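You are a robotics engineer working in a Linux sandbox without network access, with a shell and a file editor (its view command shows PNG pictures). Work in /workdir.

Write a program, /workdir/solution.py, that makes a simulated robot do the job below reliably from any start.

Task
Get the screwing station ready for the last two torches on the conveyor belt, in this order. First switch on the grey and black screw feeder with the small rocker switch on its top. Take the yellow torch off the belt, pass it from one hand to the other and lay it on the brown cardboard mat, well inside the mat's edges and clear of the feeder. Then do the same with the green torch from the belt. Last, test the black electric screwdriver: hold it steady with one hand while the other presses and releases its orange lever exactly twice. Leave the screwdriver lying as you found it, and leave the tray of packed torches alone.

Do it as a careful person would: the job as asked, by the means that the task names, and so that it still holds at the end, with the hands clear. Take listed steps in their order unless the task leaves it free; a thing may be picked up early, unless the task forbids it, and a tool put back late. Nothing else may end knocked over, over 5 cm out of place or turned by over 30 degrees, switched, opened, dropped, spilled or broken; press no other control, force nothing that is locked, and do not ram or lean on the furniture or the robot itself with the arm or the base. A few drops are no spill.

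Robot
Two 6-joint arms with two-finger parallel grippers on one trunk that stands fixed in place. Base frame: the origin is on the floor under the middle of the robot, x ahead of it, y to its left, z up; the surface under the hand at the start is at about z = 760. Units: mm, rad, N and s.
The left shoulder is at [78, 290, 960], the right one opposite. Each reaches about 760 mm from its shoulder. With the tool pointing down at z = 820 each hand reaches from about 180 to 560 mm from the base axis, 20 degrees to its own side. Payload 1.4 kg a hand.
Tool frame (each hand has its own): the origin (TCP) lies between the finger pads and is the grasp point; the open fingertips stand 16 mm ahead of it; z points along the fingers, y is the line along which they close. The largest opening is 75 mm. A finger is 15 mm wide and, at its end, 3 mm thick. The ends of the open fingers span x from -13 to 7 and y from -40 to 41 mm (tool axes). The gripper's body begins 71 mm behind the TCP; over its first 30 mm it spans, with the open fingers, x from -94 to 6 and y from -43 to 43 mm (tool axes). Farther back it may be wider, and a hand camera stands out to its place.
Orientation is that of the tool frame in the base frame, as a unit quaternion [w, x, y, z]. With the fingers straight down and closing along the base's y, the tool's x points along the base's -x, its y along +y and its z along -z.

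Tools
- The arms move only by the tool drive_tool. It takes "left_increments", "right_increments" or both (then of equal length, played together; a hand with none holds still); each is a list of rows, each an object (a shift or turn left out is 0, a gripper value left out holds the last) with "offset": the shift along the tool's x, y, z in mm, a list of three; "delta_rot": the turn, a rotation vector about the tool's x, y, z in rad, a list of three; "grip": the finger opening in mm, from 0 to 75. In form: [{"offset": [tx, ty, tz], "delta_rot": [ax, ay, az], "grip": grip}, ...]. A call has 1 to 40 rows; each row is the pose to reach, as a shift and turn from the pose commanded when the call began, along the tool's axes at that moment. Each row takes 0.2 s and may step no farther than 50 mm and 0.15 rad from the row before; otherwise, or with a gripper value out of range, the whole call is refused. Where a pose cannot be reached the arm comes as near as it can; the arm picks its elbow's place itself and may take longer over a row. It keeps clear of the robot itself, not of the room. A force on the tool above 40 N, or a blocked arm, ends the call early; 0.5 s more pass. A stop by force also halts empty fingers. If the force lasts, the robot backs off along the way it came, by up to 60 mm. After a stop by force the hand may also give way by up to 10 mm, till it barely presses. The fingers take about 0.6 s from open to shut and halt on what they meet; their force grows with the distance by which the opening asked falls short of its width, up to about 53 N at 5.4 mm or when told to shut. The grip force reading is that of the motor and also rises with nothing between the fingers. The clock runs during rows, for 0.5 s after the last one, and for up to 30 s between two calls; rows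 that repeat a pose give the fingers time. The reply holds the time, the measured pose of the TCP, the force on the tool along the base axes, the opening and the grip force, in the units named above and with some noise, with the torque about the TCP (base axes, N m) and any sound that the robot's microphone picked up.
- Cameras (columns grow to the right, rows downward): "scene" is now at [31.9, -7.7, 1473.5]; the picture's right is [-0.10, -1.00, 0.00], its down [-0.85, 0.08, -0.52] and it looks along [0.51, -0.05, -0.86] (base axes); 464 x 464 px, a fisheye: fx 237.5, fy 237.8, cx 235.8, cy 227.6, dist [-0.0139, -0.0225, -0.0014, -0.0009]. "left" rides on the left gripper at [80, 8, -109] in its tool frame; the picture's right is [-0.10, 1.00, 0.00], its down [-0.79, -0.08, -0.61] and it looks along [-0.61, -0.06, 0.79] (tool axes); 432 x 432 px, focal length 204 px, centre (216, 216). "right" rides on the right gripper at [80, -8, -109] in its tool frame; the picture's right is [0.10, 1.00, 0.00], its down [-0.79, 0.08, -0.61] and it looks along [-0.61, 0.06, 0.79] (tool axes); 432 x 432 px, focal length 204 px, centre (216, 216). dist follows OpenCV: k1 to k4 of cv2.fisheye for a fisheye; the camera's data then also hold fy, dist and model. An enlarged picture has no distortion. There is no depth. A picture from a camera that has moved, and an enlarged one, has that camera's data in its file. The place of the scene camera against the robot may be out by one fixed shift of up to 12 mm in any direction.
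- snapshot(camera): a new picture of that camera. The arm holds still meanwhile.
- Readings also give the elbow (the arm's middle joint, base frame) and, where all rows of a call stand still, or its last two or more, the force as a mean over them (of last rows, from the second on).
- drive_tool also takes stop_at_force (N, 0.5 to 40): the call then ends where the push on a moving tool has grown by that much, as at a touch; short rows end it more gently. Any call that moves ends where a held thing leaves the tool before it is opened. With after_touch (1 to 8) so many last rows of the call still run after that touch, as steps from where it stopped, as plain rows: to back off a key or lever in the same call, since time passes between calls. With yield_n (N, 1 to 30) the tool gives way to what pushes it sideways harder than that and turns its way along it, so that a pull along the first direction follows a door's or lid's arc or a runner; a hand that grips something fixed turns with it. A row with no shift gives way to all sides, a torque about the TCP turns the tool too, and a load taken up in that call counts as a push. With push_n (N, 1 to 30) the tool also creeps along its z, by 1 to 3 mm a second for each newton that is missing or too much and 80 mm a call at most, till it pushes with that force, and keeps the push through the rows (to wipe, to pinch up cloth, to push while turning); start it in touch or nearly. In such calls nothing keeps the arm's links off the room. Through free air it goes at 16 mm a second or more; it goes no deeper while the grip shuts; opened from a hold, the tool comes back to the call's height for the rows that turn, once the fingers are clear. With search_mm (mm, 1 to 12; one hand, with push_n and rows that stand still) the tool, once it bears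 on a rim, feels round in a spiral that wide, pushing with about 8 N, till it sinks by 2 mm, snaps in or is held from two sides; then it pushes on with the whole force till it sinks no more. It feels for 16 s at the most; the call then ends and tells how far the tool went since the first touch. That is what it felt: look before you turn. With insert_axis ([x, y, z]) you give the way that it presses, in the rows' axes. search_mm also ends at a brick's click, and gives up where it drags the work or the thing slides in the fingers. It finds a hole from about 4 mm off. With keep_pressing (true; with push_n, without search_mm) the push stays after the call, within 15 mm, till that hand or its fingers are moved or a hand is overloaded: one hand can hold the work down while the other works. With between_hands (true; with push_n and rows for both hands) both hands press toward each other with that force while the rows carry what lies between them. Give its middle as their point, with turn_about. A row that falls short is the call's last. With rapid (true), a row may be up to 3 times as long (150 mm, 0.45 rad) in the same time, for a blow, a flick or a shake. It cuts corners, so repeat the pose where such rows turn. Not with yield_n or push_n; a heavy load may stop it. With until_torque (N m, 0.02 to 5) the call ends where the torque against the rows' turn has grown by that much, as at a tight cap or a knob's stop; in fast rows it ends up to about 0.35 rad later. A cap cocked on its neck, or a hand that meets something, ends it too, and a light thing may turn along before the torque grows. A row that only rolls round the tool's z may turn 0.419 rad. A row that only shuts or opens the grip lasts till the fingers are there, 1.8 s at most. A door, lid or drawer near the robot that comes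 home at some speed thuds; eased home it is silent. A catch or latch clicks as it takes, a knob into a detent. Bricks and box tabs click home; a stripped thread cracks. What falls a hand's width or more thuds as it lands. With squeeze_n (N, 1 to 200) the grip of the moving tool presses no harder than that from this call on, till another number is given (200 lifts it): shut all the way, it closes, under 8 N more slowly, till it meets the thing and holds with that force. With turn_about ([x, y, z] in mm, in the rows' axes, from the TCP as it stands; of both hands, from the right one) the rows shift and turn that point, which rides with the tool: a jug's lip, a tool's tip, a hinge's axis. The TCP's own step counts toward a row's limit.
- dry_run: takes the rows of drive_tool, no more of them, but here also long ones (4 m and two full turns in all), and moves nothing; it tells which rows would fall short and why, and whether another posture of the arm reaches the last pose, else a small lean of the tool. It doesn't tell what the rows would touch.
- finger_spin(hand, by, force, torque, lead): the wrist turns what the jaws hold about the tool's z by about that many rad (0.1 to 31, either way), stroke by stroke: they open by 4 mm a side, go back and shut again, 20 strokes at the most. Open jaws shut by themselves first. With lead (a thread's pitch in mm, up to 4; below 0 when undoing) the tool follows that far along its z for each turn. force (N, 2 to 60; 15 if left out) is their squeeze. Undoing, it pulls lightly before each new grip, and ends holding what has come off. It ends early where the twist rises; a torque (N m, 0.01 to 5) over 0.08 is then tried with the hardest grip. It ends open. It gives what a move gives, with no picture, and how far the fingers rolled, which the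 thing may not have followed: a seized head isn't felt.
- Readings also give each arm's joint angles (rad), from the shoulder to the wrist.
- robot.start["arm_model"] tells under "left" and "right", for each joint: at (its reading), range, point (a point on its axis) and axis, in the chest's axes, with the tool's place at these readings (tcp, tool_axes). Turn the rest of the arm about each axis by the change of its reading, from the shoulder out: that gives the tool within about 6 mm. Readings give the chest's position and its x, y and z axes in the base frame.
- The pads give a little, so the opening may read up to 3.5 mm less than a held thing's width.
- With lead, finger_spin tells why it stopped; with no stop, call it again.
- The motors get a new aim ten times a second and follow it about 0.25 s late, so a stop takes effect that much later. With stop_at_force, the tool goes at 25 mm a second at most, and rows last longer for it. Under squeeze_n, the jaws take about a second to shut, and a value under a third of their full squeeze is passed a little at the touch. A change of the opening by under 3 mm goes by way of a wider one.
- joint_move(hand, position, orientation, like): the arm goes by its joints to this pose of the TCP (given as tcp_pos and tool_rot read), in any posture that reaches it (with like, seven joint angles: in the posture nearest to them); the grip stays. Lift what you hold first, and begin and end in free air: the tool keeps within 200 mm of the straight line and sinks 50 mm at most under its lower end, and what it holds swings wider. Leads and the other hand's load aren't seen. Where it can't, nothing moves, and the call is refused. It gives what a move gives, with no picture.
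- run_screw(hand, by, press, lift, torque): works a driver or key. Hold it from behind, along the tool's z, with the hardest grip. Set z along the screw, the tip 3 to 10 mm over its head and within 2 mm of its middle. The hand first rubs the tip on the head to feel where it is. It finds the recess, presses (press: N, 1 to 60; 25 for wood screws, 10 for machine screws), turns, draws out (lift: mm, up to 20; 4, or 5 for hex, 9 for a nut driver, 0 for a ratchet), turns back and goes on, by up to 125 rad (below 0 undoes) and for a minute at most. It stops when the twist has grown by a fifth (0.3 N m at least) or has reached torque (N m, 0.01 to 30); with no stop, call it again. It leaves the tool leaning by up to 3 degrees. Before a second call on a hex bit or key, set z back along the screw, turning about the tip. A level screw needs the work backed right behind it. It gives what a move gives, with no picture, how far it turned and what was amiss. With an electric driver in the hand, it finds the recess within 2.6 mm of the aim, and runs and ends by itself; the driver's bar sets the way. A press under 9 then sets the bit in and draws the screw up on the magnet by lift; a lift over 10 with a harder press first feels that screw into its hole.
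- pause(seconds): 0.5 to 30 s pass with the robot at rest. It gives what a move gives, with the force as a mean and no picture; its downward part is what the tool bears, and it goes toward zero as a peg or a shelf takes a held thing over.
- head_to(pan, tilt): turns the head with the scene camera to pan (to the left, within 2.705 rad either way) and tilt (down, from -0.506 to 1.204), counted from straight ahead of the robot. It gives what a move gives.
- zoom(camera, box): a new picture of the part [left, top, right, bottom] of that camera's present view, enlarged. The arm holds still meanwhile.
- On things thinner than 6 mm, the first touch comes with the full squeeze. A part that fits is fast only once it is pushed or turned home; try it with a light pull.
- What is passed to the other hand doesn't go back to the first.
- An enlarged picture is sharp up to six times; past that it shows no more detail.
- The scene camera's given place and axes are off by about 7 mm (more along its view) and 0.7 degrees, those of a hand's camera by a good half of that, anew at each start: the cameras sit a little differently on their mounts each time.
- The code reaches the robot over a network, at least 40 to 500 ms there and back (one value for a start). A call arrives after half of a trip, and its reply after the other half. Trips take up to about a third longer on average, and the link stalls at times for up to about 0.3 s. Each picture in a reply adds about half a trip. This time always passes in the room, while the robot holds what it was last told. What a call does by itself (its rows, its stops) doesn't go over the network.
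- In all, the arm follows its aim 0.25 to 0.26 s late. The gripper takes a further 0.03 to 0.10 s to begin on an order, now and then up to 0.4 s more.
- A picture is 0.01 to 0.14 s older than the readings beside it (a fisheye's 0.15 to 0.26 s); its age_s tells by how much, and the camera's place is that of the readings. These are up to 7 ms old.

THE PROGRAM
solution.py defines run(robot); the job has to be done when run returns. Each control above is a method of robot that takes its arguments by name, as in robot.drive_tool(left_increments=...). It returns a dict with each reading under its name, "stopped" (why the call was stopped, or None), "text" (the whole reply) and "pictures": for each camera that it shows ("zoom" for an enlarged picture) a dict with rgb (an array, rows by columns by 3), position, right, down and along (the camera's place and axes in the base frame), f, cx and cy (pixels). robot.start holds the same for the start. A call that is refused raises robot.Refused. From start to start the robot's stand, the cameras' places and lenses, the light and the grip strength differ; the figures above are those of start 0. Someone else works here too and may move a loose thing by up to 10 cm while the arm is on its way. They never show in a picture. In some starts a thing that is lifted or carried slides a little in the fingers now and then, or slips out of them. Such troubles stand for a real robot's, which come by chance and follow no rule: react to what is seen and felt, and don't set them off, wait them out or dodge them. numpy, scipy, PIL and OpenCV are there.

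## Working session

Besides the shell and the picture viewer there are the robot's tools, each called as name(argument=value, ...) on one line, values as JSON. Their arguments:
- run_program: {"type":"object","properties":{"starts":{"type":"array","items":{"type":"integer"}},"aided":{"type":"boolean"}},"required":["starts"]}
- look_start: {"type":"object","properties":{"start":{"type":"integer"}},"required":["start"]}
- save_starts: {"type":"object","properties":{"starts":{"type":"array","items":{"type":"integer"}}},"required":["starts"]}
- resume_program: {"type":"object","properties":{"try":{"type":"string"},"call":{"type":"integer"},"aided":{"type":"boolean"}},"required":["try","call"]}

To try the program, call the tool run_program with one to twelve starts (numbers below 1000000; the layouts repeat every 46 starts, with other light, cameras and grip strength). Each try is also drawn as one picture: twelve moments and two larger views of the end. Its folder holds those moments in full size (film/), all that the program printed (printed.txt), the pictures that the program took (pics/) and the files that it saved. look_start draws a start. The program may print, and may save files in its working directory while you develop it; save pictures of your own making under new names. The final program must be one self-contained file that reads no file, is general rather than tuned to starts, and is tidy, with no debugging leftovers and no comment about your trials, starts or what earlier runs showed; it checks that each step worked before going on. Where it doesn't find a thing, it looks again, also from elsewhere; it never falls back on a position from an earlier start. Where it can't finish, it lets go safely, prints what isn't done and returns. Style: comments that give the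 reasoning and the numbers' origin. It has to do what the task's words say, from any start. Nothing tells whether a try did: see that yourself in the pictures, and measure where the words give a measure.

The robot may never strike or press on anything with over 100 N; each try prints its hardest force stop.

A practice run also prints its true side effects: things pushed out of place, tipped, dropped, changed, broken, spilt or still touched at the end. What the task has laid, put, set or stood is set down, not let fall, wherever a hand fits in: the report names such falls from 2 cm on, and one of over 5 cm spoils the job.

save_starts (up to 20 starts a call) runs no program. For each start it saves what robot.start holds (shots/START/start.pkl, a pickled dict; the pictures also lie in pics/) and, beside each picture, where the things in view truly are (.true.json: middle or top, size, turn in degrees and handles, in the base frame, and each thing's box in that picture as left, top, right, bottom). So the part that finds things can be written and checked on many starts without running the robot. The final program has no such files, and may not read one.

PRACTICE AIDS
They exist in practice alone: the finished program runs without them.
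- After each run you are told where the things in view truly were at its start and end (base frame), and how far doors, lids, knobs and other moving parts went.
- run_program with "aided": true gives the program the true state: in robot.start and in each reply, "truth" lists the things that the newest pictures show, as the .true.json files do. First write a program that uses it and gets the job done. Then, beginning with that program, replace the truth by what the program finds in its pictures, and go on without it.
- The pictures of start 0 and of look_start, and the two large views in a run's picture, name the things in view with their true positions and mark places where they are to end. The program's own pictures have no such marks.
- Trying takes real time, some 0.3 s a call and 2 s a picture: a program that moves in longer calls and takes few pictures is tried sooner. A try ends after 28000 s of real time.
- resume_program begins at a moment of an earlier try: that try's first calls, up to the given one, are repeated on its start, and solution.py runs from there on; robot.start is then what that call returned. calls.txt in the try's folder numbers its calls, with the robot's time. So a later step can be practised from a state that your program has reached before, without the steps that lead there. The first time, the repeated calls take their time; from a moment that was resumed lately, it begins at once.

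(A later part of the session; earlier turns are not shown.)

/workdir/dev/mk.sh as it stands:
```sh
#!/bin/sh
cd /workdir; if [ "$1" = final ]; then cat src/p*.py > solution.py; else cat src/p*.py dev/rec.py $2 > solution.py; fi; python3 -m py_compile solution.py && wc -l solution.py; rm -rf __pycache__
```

```bash
cd /workdir && sed -n 1,330p src/p5_job.py
```

```text
# ------------------------------------------------------------------ the job

GAPE = 62  # opening round a torch (41 mm) or the screwdriver (37 mm)

# Grips on a torch: place along it, heading of the fingers, pitch. For the pass the hands
# lean apart in a V, one at either end of the flat-sided body; upright, their bodies clash.
AT_TAIL, AT_NECK = (-62, 0, 44), (18, 180, 41)
OTHER_END = {AT_TAIL: AT_NECK, AT_NECK: AT_TAIL}
UPRIGHT = [(along, yaw, pitch) for along in (0, -35, -62) for pitch in (35, 20, 5) for yaw in (0, 180)]


def torch_stance(grip):
    along, yaw, pitch = grip
    return lambda torch, height: (torch @ shift(along, 0, 2) @ turn("z", yaw)
                                  @ shift(-0.4 * height, 0, height) @ tilted(pitch))


def holding_stance(screwdriver, height):
    """Astride the body just ahead of the lever, coming from the bit so the ring is in view."""
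    return (screwdriver @ turn("x", roll_to_top(screwdriver)) @ shift(68 + 0.8 * height, 0, 3 + height)
            @ turn("z", 180) @ tilted(40))


def lever_stance(lean, yaw, pitch):
    """The fingertip over the lever's middle; lean 1 is square to it, 0 is from above."""
    def stance(screwdriver, height):
        slant = (1 - lean) * roll_to_top(screwdriver)
        uphill = -0.07 * slant  # a slanting finger skids about twice that far as the wrist gives
        return (screwdriver @ shift(-0.3 * max(height - 12, 0), uphill, 24.5 + height)
                @ turn("x", slant) @ turn("z", yaw) @ tilted(pitch) @ inv(FINGERTIP))

    return stance


def rocker_stance(feeder, pitch):
    """The fingertip over the mark, 2 mm outward, so that its 7 mm stay clear of the pivot."""
    return lambda mark, height: (shift(*mark[:3, 3]) @ turn("z", heading(feeder[:3, 0]))
                                 @ shift(-0.5 * max(height - 12, 0), -2, height)
                                 @ tilted(pitch) @ inv(FINGERTIP))


class Station:
    """The bench as last seen, and the steps of the job."""

    LOOKOUTS = ((0.0, 0.95, 0), (0.25, 0.85, 90), (-0.25, 1.05, 160))  # pan, tilt, hands wider
    BENCH = Box(shift(), (0, 1000), (-1000, 1000), 2)
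    TRUNK = Box(shift(), (-200, 165), (-400, 400), 140)  # as the robot itself keeps clear of it

    def __init__(self, robot):
        self.robot = robot
        self.arms = [Arm(robot, "left"), Arm(robot, "right")]
        self.torches = [Torch("yellow"), Torch("green")]
        self.feeder, self.screwdriver = Feeder(), Screwdriver()
        self.mat = self.tray = self.scene = self.lookout = None
        self.cast = colour_cast(robot.start["pictures"]["scene"]["rgb"])
        self.rocker_off = self.clicks_before_test = None

    # ---- looking

    def survey(self, *needed):
        """Find things with the scene camera, from other lookouts too if one is missing."""
        for lookout in self.LOOKOUTS:
            pan, tilt, wider = lookout
            for arm in self.arms:
                self.park(arm, wider)
            if lookout != self.lookout:
                self.robot.head_to(pan=pan, tilt=tilt)
                self.robot.pause(seconds=0.5)
                self.scene = Picture(self.robot.snapshot(camera="scene")["pictures"]["scene"])
                self.lookout = lookout
            boxes = [self.scene.box_round(lattice((220, 780), ys, (BENCH_Z,)), 0)
                     for ys in ((-110, 500), (-500, 110))]
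            zooms = [self.robot.zoom(camera="scene", box=box)["pictures"]["zoom"] for box in boxes]
            found = self.take_in(Overview(*(Picture(zoom, cast=self.cast) for zoom in zooms)))
            missing = [thing.name for thing in needed if thing not in found]
            if not missing:
                return
        raise Trouble("cannot find the " + " and the ".join(missing))

    def take_in(self, view):
        """Note where things are in an overview; gives those that were found."""
        if self.mat is None or self.tray is None:
            self.mat, self.tray = view.find_mat(), view.find_tray()
        if self.mat is None or self.tray is None:
            return []
        found = []
        for thing, pose in ((self.feeder, view.find_feeder()), (self.screwdriver, view.find_screwdriver())):
            if pose is not None:
                thing.pose = pose
                found.append(thing)
        # At first sight a torch is named by its top and must lie off the mat. Later it may
        # have rolled over and look much like the other, so nearness counts as well.
        claims = []
        for patch, torch in itertools.product(view.find_torches(self.tray), self.torches):
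            new = torch.pose is None
            for roll in (0,) if new else (0, 90, 180, 270):
                likeness, seen = view.match(torch.colour, patch, roll)
                if likeness > 0.7 and not (new and self.mat.margin(patch[:3, 3]) > 0):
                    distance = 0 if new else gap(patch, torch.pose)[0]
                    claims.append((distance / 1000 - likeness, torch, seen))
        for _, torch, seen in sorted(claims, key=lambda claim: claim[0]):
            if torch not in found and all(gap(seen.pose, thing.pose)[0] > 25 for thing in found):
                if torch.pose is None:
                    torch.first_place = seen.pose[:2, 3]
                torch.pose, torch.roll = seen.pose, seen.roll
                found.append(torch)
        return found

    # ---- finding room

    def other(self, arm):
        return self.arms[arm is self.arms[0]]

    def obstacles(self, *but):
        things = [thing for thing in (self.feeder, self.screwdriver, *self.torches)
                  if thing.pose is not None and thing not in (*but, *(arm.load for arm in self.arms))]
        return [self.tray] * bool(self.tray) + [box for thing in things for box in thing.boxes()]

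    def room(self, pose, boxes):
        """How far a torch under this pose would lie from the mat's edges and from boxes."""
        rim = np.vstack([lattice((-84, -40, 0), (-20, 20), (0,)), lattice((45, 84), (-27, 27), (0,))])
        rim = apply(pose, rim) * (1, 1, 0)
        return min(self.mat.margin(rim).min(), *(box.distance(rim).min() for box in boxes))

    def ease(self, arm, poses, boxes, opening, balls=None):
        """The least reserve in mm over some poses: in reach, and to boxes and balls."""
        least = min(arm.slack(pose) for pose in poses) - 10
        if least < 0:
            return least - 100
        own = np.vstack([arm.balls(pose, opening) for pose in poses])
        return min(least, clearance(own, boxes, balls), clearance(own - (*arm.offset, 0), [self.TRUNK]))

    def around(self, arm, grip=None):
        """What ease needs to judge a move of this arm as things stand."""
        other = self.other(arm)
        return self.obstacles(), max(arm.opening, grip or 0), other.balls(other.pose, other.opening)

    def travel(self, arm, goal, grip=None):
        """Go to a pose on the lowest way that keeps 30 mm, or what its ends have, from all."""
        scene = self.around(arm, grip)
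        wanted = min(30, self.ease(arm, [arm.aim, goal], *scene) - 2)
        options = []
        for lift in (0, 30, 60, 100, 140, 180):
            top = min(arm.aim[2, 3], goal[2, 3]) + lift
            stops = [shift(z=top - end[2, 3]) @ end for end in (arm.aim, goal) if end[2, 3] < top]
            path = path_through([arm.aim, *stops, goal], 20, 6)
            # Near either end the way can be no freer than that end is.
            reserve = min(self.ease(arm, [pose], *scene)
                          - min(30, wanted + 0.1 * min(gap(pose, arm.aim)[0], gap(pose, goal)[0]))
                          for pose in path)
            options.append((reserve, stops))
            if reserve >= 0:
                break
        stops = best_of(options, -22)
        if stops is None:
            raise Trouble(f"no free way for the {arm.name} hand")
        arm.move(*stops, goal, speed=16 if arm.load else 28, grip=grip)

    def park(self, arm, wider=0, pitch=55):
        """Hold a hand high ahead of its shoulder, outside the scene camera's view of the work."""
        goal = shift(440, arm.side * (370 + wider), BENCH_Z + 260) @ tilted(pitch)
        if max(gap(arm.aim, goal)) > 3:
            self.travel(arm, goal)
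        if gap(arm.aim, arm.pose)[1] > 2.5:  # a free hand lags by 1 degree: a stop reset the aim
            arm.aim = arm.pose

    def mat_middle(self):
        """The point of the mat that is farthest from its edges, the feeder and the tray."""
        points = np.insert(GRID, 2, 0, axis=2)
        room = np.min([box.distance(points) for box in (self.tray, *self.feeder.boxes())], axis=0)
        room = np.minimum(room, self.mat.margin(points))
        return GRID[room > room.max() - 8].mean(0)

    def plan_grip(self, pose, boxes, arms, grips, least=3):
        """The first of these arms and grips that has 12 mm of room, else the one with most."""
        options = []
        for grip, arm in itertools.product(grips, arms):
            poses = [torch_stance(grip)(pose, height) for height in (0, 45, 100)]
            options.append((min(12, self.ease(arm, poses, boxes, GAPE)), (arm, grip)))
        return best_of(options, least)

    def plan_pass(self, torch, giver, grip):
        """Where to hold the torch out: with room for both hands, low, and over free mat."""
        boxes, middle = self.obstacles(torch), self.mat_middle()
        stances = {giver: torch_stance(grip), self.other(giver): torch_stance(OTHER_END[grip])}

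        def meeting(x, y, height, yaw, pitch, roll):
            return (shift(*(middle + (x, y)), BENCH_Z + height) @ turn("z", giver.side * (yaw - 90))
                    @ turn("y", pitch) @ turn("x", giver.side * roll) @ turn("z", grip[1]))

        def reserve(pose):
            solid = [*boxes, self.BENCH]
            return min(clearance(Torch.balls(pose), solid),
                       *(self.ease(arm, [stance(pose, 0), stance(pose, 90)], solid, GAPE)
                         for arm, stance in stances.items()))

        def cost(values):
            pose = meeting(*values)
            return (np.abs(values) @ (0.02, 0.02, 0.15, 0, 0.25, 0.1)
                    - min(reserve(pose), 38) - 0.25 * min(self.room(pose, boxes), 30))

        bounds = [(-60, 100), (-100, 100), (70, 190), (-35, 25), (-15, 15), (0, 20)]
        best = differential_evolution(cost, bounds, maxiter=40, popsize=8, seed=0, polish=False).x
        return meeting(*best) if reserve(meeting(*best)) > 8 else None

    def laying_ease(self, arm, spot):
        tool = spot @ inv(arm.hold)
        return self.ease(arm, [tool, shift(z=50) @ tool], self.obstacles(), GAPE)

    def plan_return(self, arm):
        """Where on the belt a torch that has yet to be passed can be gripped anew."""
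        options = []
        for x, y, yaw in lattice((0, 30), (0, -40, 40, -80, 80), range(0, 360, 30)):
            spot = shift(*(arm.load.first_place + (x, y))) @ turn("z", yaw) @ Torch.LYING
            ease = self.laying_ease(arm, spot)
            if ease > 3 and self.plan_grip(spot, self.obstacles(), self.arms, OTHER_END, 12):
                options.append((min(ease, 25), spot))
        return best_of(options, 3)

    def plan_spot(self, arm):
        """Where to lay the torch: as far from edges and other things as the hand allows."""
        torch, boxes, middle, spots = arm.load, self.obstacles(), self.mat_middle(), {}
        neighbour = self.torches[torch is self.torches[0]]
        fixtures = self.obstacles(neighbour)
        for yaw, along, across in lattice(range(0, 360, 15), range(-45, 46, 15), range(-105, 106, 15)):
            spot = shift(*middle) @ turn("z", yaw) @ shift(along, across) @ Torch.LYING
            spacing = self.room(spot, boxes)
            ease = self.laying_ease(arm, spot) if spacing > 8 else 0
            if ease > 0:  # the other torch may lie 35 mm nearer than all else
                room = min(self.room(spot, fixtures), spacing + 35)
                spots[yaw, along, across] = room + min(ease, 22) + 3 * min(ease, 8), spot
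        options = list(spots.values())
        if not neighbour.taker and neighbour.pose is not None:
            # Leave a good spot 90 mm beside it, and room for the hand that fetches the next.
            choice = self.plan_grip(neighbour.pose, fixtures, self.arms, OTHER_END)
            fetcher, grip = choice or (arm, AT_TAIL)
            hand = fetcher.balls(torch_stance(grip)(neighbour.pose, 0), GAPE)
            options = [(min(score, spots.get((yaw, along, across + step), (0,))[0]) + 0.01 * score
                        + min(clearance(Torch.balls(spot), [], hand), 45), spot)
                       for (yaw, along, across), (score, spot) in spots.items() for step in (-90, 90)]
        return best_of(options, 0)

    # ---- handling

    def reach_for(self, arm, thing, stance, heights, tolerance, grip):
        """Hover over a thing that the scene camera found, then close in on it by sight."""
        self.travel(arm, stance(thing.pose, heights[0]), grip)
        seen = arm.see(thing, thing.pose, again=False)
        if np.hypot(*(thing.pose - seen)[:2, 3]) > 28:
            # It has been moved, or the cameras disagree. A new overview tells which.
            self.let_go()
            self.survey(thing)
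            if gap(seen, thing.pose)[0] < 70:
                arm.agree(seen, thing.pose)
            raise Trouble(f"the {thing.name} is not quite where it was seen")
        return arm.close_in(thing, arm.agree(seen, thing.pose), stance, heights[1:], tolerance)

    def take_hold(self, arm, torch, seen):
        """Shut the fingers, which centres and squares the torch between them."""
        hold = inv(arm.pose) @ seen
        arm.grip(0)
        if not 29 < arm.opening < 47:  # the body is 32 to 41 mm across, the head 55
            raise Trouble(f"the {arm.name} hand missed the {torch.name}")
        across = np.array([0, np.sign(hold[1, 1]), 0])
        hold = twist((0, 0, 0), np.cross(hold[:3, 1], across)) @ hold
        hold[1, 3] = 0
        arm.load, arm.hold, torch.set_down = torch, hold, False

    def draw_back(self, arm):
        """Up, and a little back the way that the fingers lean, as far as there is room."""
        def reserve(step):
            return sum(min(15, self.ease(arm, [shift(*share * step) @ arm.aim], *self.around(arm)))
                       for share in (0.3, 0.6, 1))

        steps = [np.r_[-back * arm.aim[:2, 2], rise] for rise in (80, 60, 40) for back in (40, 20, 0)]
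        arm.move(shift(*max(steps, key=reserve)) @ arm.aim, speed=12)

    def pick_up(self, torch, arm, grip):
        seen = self.reach_for(arm, torch, torch_stance(grip), (100, 48, 0), 2.5, GAPE)
        self.take_hold(arm, torch, seen)
        arm.move(shift(z=55) @ arm.pose)
        arm.check_hold()

    def pass_over(self, giver, grip, meeting):
        torch, taker = giver.load, self.other(giver)
        self.travel(giver, meeting @ inv(giver.hold))
        giver.check_hold()
        giver.settle(meeting @ inv(giver.hold), 6)
        # The hands are meant to be 34 mm apart. If the torch has slid, the taker gives way.
        hand = giver.balls(meeting @ inv(giver.hold), giver.opening, loaded=False)
        stances = [torch_stance(np.add(grip, (k * np.sign(grip[0]), 0, k))) for k in range(8)]
        stance = best_of([(min(33, clearance(taker.balls(stance(meeting, 0), 75), [], hand)), stance)
                          for stance in stances], 27)
        if stance is None:
            raise Trouble(f"the {torch.name} has slid too far to be passed")
        self.travel(taker, stance(meeting, 90), 75)
        seen = taker.see(torch, giver.pose @ giver.hold, again=False)
        seen = taker.close_in(torch, seen, stance, (48, 0), 2.5)
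        self.take_hold(taker, torch, seen)
        giver.load = None
        giver.grip(GAPE)
        taker.grip(0)
        taker.check_hold()
        torch.taker = taker
        self.draw_back(giver)
        self.park(giver)

    def lay_down(self, arm):
        """Lay the held torch down; gives its pose as the hand reckons it."""
        spot = None if arm.load.taker else self.plan_return(arm)
        spot = self.plan_spot(arm) if spot is None else spot
        if spot is None:
            raise Trouble("no room on the mat")
        self.travel(arm, shift(z=50) @ spot @ inv(arm.hold))
        arm.check_hold()
        arm.settle(shift(z=40) @ spot @ inv(arm.hold), 4)
        return self.set_down(arm)

    def set_down(self, arm):
        arm.lower()
        torch, arm.load = arm.load, None
        torch.pose, torch.set_down = arm.pose @ arm.hold, True
        arm.move(shift(z=5) @ arm.aim, speed=3)  # takes the push off, so the hand won't dip
        arm.grip(GAPE)
        self.draw_back(arm)
        return torch.pose

    def let_go(self, on_the_spot=False):
        """After trouble: empty hands draw back first, then a held torch is put down."""
        reply = self.robot.pause(seconds=0.5)
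```

```bash
cd /workdir && sed -n 331,800p src/p5_job.py
```

```text
        for arm in self.arms:
            arm.read(reply)
            if arm.opening < 20:
                arm.load = None
        for arm in sorted(self.arms, key=lambda arm: (bool(arm.load), arm.opening)):
            if arm.load and not self.other(arm).load:
                (self.set_down if on_the_spot else self.lay_down)(arm)
            elif arm.pose[2, 3] < BENCH_Z + 180:
                arm.load = None
                if 5 < arm.opening < GAPE - 5:
                    arm.grip(GAPE)
                self.draw_back(arm)
            self.park(arm)

    # ---- the steps

    def get_ready(self):
        for arm in self.arms:
            for wider, pitch in ((0, 55), (60, 65), (120, 48)):
                self.park(arm, wider, pitch)
                if arm.calibrate():
                    break

    def switch_on(self):
        """The marked end of the rocker stands 12 degrees up when off and as far down when on."""
        feeder = self.feeder
        stances = [rocker_stance(feeder.pose, pitch) for pitch in (15, 20, 25, 30, 35, 40)]
        choice = best_of([(min(30, *(arm.slack(stance(feeder.pose, h)) for h in (0, 60))), (arm, stance))
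                          for arm in self.arms[::-1] for stance in stances], 8)
        if choice is None:
            raise Trouble("the switch is out of reach")
        arm, stance = choice
        mark = self.reach_for(arm, feeder, stance, (60, 28, 11), 1.2, 0)
        if self.rocker_off is None:
            self.rocker_off = roll_to_top(mark)
        if self.rocker_off - roll_to_top(mark) < 12:
            arm.press(stance(mark, 0), np.array([0, 0, -1.0]), 6)
            mark = arm.see(feeder, level(mark))
        if self.rocker_off - roll_to_top(mark) < 12:  # a click alone doesn't prove it
            raise Trouble("the rocker has not tipped")
        arm.move(stance(mark, 60))
        # Most of the offset is the scene camera's error, so the other arm starts from it too.
        self.other(arm).agree(shift(*self.other(arm).offset), shift(*arm.offset))

    def move_torch(self, torch):
        """Pass a torch and lay it on the mat, going on from wherever a mishap has left it."""
        for _ in range(4):
            in_place = torch.taker and self.room(torch.pose, self.feeder.boxes()) > 25
            if in_place and torch.set_down:
                return
            boxes, choice, meeting = self.obstacles(torch), None, None
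            if not torch.taker:
                choice = self.plan_grip(torch.pose, boxes, self.arms, OTHER_END)
                meeting = self.plan_pass(torch, *choice) if choice else None
            if meeting is None:
                # Passed already, and so left to that hand, or in too tight a place for a
                # leaning hand. If need be a finger may nudge the other torch, but nothing else.
                arms = [torch.taker] if torch.taker else self.arms
                choice = (self.plan_grip(torch.pose, boxes, arms, UPRIGHT)
                          or self.plan_grip(torch.pose, self.obstacles(*self.torches), arms, UPRIGHT))
            if choice is None and in_place:
                print(f"The {torch.name} lies as it fell; no hand can get at it.")
                return
            if choice is None:
                raise Trouble(f"no hand can get at the {torch.name}")
            arm, grip = choice
            self.pick_up(torch, arm, grip)
            if meeting is not None:
                self.pass_over(arm, OTHER_END[grip], meeting)
                arm = torch.taker
            laid = self.lay_down(arm)
            self.survey(torch)
            if gap(laid, torch.pose)[0] < 35:
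                arm.agree(laid, torch.pose)
        raise Trouble(f"the {torch.name} does not yet lie well")

    def plan_test(self):
        """Which hand holds the screwdriver, and the freest stance for the other."""
        pose, boxes, options = self.screwdriver.pose, self.obstacles(self.screwdriver), []
        for holder in self.arms:
            holding = self.ease(holder, [holding_stance(pose, h) for h in (0, 90)], boxes, GAPE)
            balls = holder.balls(holding_stance(pose, 0), 35)
            for lean, yaw, pitch in lattice((0.2, 0.45, 0.7), range(-40, 41, 10), (36, 40, 44)):
                stance = lever_stance(lean, yaw, pitch)
                ease = self.ease(self.other(holder), [stance(pose, h) for h in (0, 60)], boxes, 0, balls)
                if min(ease, holding) > 2:
                    options.append((min(ease, 22) + 3 * lean - 0.03 * abs(yaw) - 0.1 * pitch, (holder, stance)))
        return best_of(options, -np.inf)

    def presses(self):
        """Each press that takes gives one click; the count lasts over all attempts."""
        clicks = sum(arm.clicks for arm in self.arms)
        if self.clicks_before_test is None:
            self.clicks_before_test = clicks
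        return clicks - self.clicks_before_test

    def test_screwdriver(self):
        if self.presses() >= 2:
            return
        tool = self.screwdriver
        choice = self.plan_test()
        if choice is None:
            raise Trouble("no room for both hands at the screwdriver")
        holder, stance = choice
        presser, as_found = self.other(holder), tool.pose
        self.reach_for(holder, tool, holding_stance, (90, 42, 0), 1.5, GAPE)
        holder.grip(0, squeeze=35)
        seen = None
        while self.presses() < 2:
            holder.read(self.robot.pause(seconds=0.5))
            if not 28 < holder.opening < 43:
                raise Trouble("the screwdriver is not in the fingers")
            if seen is None:
                seen = self.reach_for(presser, tool, stance, (60, 28, 12), 1.2, 0)
            else:
                seen = presser.close_in(tool, seen, stance, (12,), 1.2)
            if self.presses() < 2 and not presser.press(stance(seen, 0), -seen[:3, 2], 12):
                raise Trouble("the lever did not click")
        self.draw_back(presser)
        self.park(presser)
        holder.grip(GAPE)
        self.draw_back(holder)
        self.survey(tool)
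        if max(gap(as_found, tool.pose)) > 20:
            print("The screwdriver no longer lies quite as it was found.")

    def check_torches(self):
        for torch in self.torches:
            self.move_torch(torch)


def run(robot):
    station = Station(robot)
    yellow, green = station.torches
    steps = [("look round", station.get_ready, []),
             ("switch on the feeder", station.switch_on, [station.feeder]),
             ("pass and lay the yellow torch", lambda: station.move_torch(yellow), [yellow]),
             ("pass and lay the green torch", lambda: station.move_torch(green), [green]),
             ("see that both torches lie well", station.check_torches, []),
             ("test the screwdriver", station.test_screwdriver, [station.screwdriver]),
             ("see that the torches still lie well", station.check_torches, [])]
    mishaps, failures = (Trouble, robot.Refused), 0
    while steps and failures < 8:
        name, step, needed = steps[0]
        try:
            if failures:
                station.let_go()
            if needed or failures:
                station.survey(*needed)
            step()
            print("Done:", name)
            steps, failures = steps[1:], 0
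        except mishaps as mishap:
            print(f"Trouble ({name}): {mishap}")
            failures += 1
    if steps:
        for on_the_spot in (False, True):
            with contextlib.suppress(*mishaps):
                station.let_go(on_the_spot)
        print("Not done:", "; ".join(name for name, _, _ in steps))
```

```bash
cd /workdir && sh dev/mk.sh && cat dev/rec.py && cat dev/x_drop.py && cat dev/ed.py && cat dev/s.py
```

```text
1374 solution.py


# ======== development recorder
import pickle as _pk, time as _tm, traceback as _tb
np.set_printoptions(precision=1,suppress=True,linewidth=200)
_LOG=[]; _FITS=[]; _OUT=[]; _T={'t':0,'truth':[]}
def _f(T): return f"{T[:3,3]}{Rotation.from_matrix(T[:3,:3]).as_euler('ZYX',degrees=True)}"
def _p(*a): _OUT.append(f"{len(_LOG):3d} {_T['t']:5.1f} "+' '.join(map(str,a)))
_print=print
def print(*a): _p('##',*a); (a[0]!='Done:') and _print(*a)
class _Rec:
    def __init__(s,r): s.r=r; s.start=r.start; s.Refused=r.Refused
    def __getattr__(s,n):
        def call(**k):
            r=getattr(s.r,n)(**k); _LOG.append((n,k,{**r,'pictures':{c:{a:b for a,b in d.items() if a!='rgb'} for c,d in (r.get('pictures') or {}).items()}})); _T['t']=r.get('t',_T['t'])
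            if r.get('truth') and n in('zoom','snapshot'): _T['truth']=r['truth']
            x=[l for l in r['text'].split('\n') if not l.startswith(('t:','left_','right_','chest','head pan','left joints','right joints','taken')) and 'times; it' not in l]
            if x: _p('TEXT',x)
            return r
        return call
_fit=fit
def fit(pic,thing,guess,spread,reach=0):
    pose,q=_fit(pic,thing,guess,spread,reach)
    if pic.fingers:
        _FITS.append(dict(n=len(_LOG),eye=pic.eye,name=thing.name,roll=getattr(thing,'roll',None),guess=guess,pose=pose,q=q,spread=spread,reach=reach,tool=_T['arm'].pose,opening=_T['arm'].opening,arm=_T['arm'].name,offset=_T['arm'].offset))
        _p('  fit',len(_FITS)-1,_T['arm'].name[0],thing.name[:6],'q %.2f'%q,'like %.2f'%thing.likeness(pic,pose) if isinstance(thing,Torch) else '',_f(shift(*-_T['arm'].offset)@pose),'d',_f(inv(guess)@pose))
    return pose,q
def _wrap(cls,name,pre=None,post=None):
    f=getattr(cls,name)
    def g(s,*a,**k):
        pre and pre(s,*a,**k); n=len(_LOG); t=_tm.process_time(); r=f(s,*a,**k); _T['n']=len(_LOG)-n; _T['cpu']=round(_tm.process_time()-t,1); post and post(s,r,*a,**k); return r
    setattr(cls,name,g)
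_wrap(Arm,'look',lambda s,*a:_T.update(arm=s))
_wrap(Arm,'calibrate',None,lambda s,r:_p('calib',s.name,r,s.mount))
_wrap(Arm,'agree',None,lambda s,r,*a:_p('offset',s.name,s.offset))
_wrap(Arm,'settle',None,lambda s,r,g,t:_p('  settle',s.name[0],_T['n'],'err',(s.pose-g)[:3,3],'lag',(s.pose-s.aim)[:3,3],'F',s.force))
_wrap(Arm,'grip',None,lambda s,r,*a,**k:_p('grip',s.name,a,s.opening,s.pose[:3,3]-s.offset,'F',s.force))
def _tr(s): return ' '.join(f"{np.array(r[s.name+'_tcp_pos'])[2]:.1f}/{r[s.name+'_wrist_force'][2]:.0f}" for n,k,r in _LOG[-_T['n']:] if n=='drive_tool')
_wrap(Arm,'lower',None,lambda s,r,*a:_p('lower',_tr(s),'torch',_f(s.pose@s.hold)))
_wrap(Arm,'press',None,lambda s,r,c,w,d:_p('press',r,'contact z %.1f'%c[2,3],_tr(s)))
_wrap(Station,'take_in',None,lambda s,r,v:_p('survey',_T['cpu'],*[f"{t.name[:6]} {t.pose[:2,3]} {heading(t.pose[:3,0]):.0f} r{-roll_to_top(t.pose@getattr(t,'roll',np.eye(4))):.0f}" for t in r]))
_wrap(Station,'plan_pass',None,lambda s,r,t,g,gr:_p('plan_pass',_T['cpu'],g.name,gr,r is not None and _f(r),'mid',s.mat_middle()))
_wrap(Station,'plan_spot',None,lambda s,r,*a:_p('plan_spot',_T['cpu'],r is not None and (_f(r),'room %.0f'%s.room(r,s.obstacles()))))
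_wrap(Station,'plan_return',None,lambda s,r,*a:_p('plan_return',_T['cpu'],r is not None and _f(r)))
def _h(s): T=inv(s.hold); return '%s at %.0f z %.0f pitch %.0f open %.1f'%(s.name,T[0,3],T[2,3],np.degrees(np.arcsin(abs(T[0,2]))),s.opening)
_wrap(Arm,'check_hold',None,lambda s,r:_p('hold',_h(s)))
_run=run
def run(robot):
    try: _run(_Rec(robot))
    except Exception: _p(_tb.format_exc()); _print(_tb.format_exc()[-600:])
    finally:
        if not _T.get('replay'):
            _pk.dump(dict(start=robot.start,log=_LOG,fits=_FITS),open('log.pkl','wb')); open('dbg.txt','w').write('\n'.join(_OUT)+'\n')
# emulated troubles
_E={}
_run2=run
def run(robot):
    rng=np.random.default_rng(int(abs(sum(robot.start['left_tcp_pos'])+sum(robot.start['right_tcp_pos']))*10)+_SEED)
    _E.update(rng=rng,drop={c:rng.choice(_KINDS) for c in('yellow','green')})
    _print('emulate',{k:str(v) for k,v in _E['drop'].items()}); _run2(robot)
_drive=Arm.drive
def _drive2(s,path,grip=None,**k):
    import inspect
    names=[f.function for f in inspect.stack(0)]
    kind=None
    if s.load and grip is None and len(path)>3:
        kind='lift' if 'pick_up' in names else 'carry' if 'pass_over' in names and 'travel' in names else 'after' if 'lay_down' in names and 'travel' in names and s.load.taker else None
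    if kind and _E['drop'].get(s.load.colour)==kind:
        del _E['drop'][s.load.colour]; n=len(path) if kind=='lift' else int(_E['rng'].integers(max(1,len(path)//3),len(path)))
        _drive(s,path[:n]); load,s.load=s.load,None; _p('DROP',kind,_f(s.pose@s.hold)); _drive(s,[s.aim]*4,50); _drive(s,[s.aim]*4,0); s.load=load
        raise Trouble('emulated slip')
    _drive(s,path,grip,**k)
Arm.drive=_drive2
_SEED=0; _KINDS=['lift','carry','carry','after']
def sub(f,a,b):
    f=[x for x in __import__('glob').glob('/workdir/src/'+f+'*')][0] if '/' not in f else f
    s=open(f).read(); assert s.count(a)==1,(f,s.count(a),a); open(f,'w').write(s.replace(a,b))
def between(f,a,b,new):
    f=[x for x in __import__('glob').glob('/workdir/src/'+f+'*')][0] if '/' not in f else f
    s=open(f).read(); i=s.index(a); j=s.index(b,i) if b else len(s); open(f,'w').write(s[:i]+new+s[j:])
import sys,glob,re
for p in sys.argv[1:]:
  for r in sorted(glob.glob(f'/workdir/runs/{p}*'),key=lambda r:(r[:17],int(r.split('start')[1]))):
    T=open(r+'/dbg.txt').read()
    H=re.findall(r'hold (\w)\w+ at (\S+) z (\S+) pitch (\S+)',T)
    q=[float(x) for x in re.findall(r' q (\S+)',T)]
    print(r.split('/')[-1],' '.join(f'{a}{b},{c},{d}' for a,b,c,d in H),'minq %.2f'%min(q),'clicks',T.count('click'),'False',T.count('False'))
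    for l in T.split('\n'):
        if ('TEXT' in l and "['heard: click']" not in l) or 'Trouble' in l: print('    ',l[:220])
```

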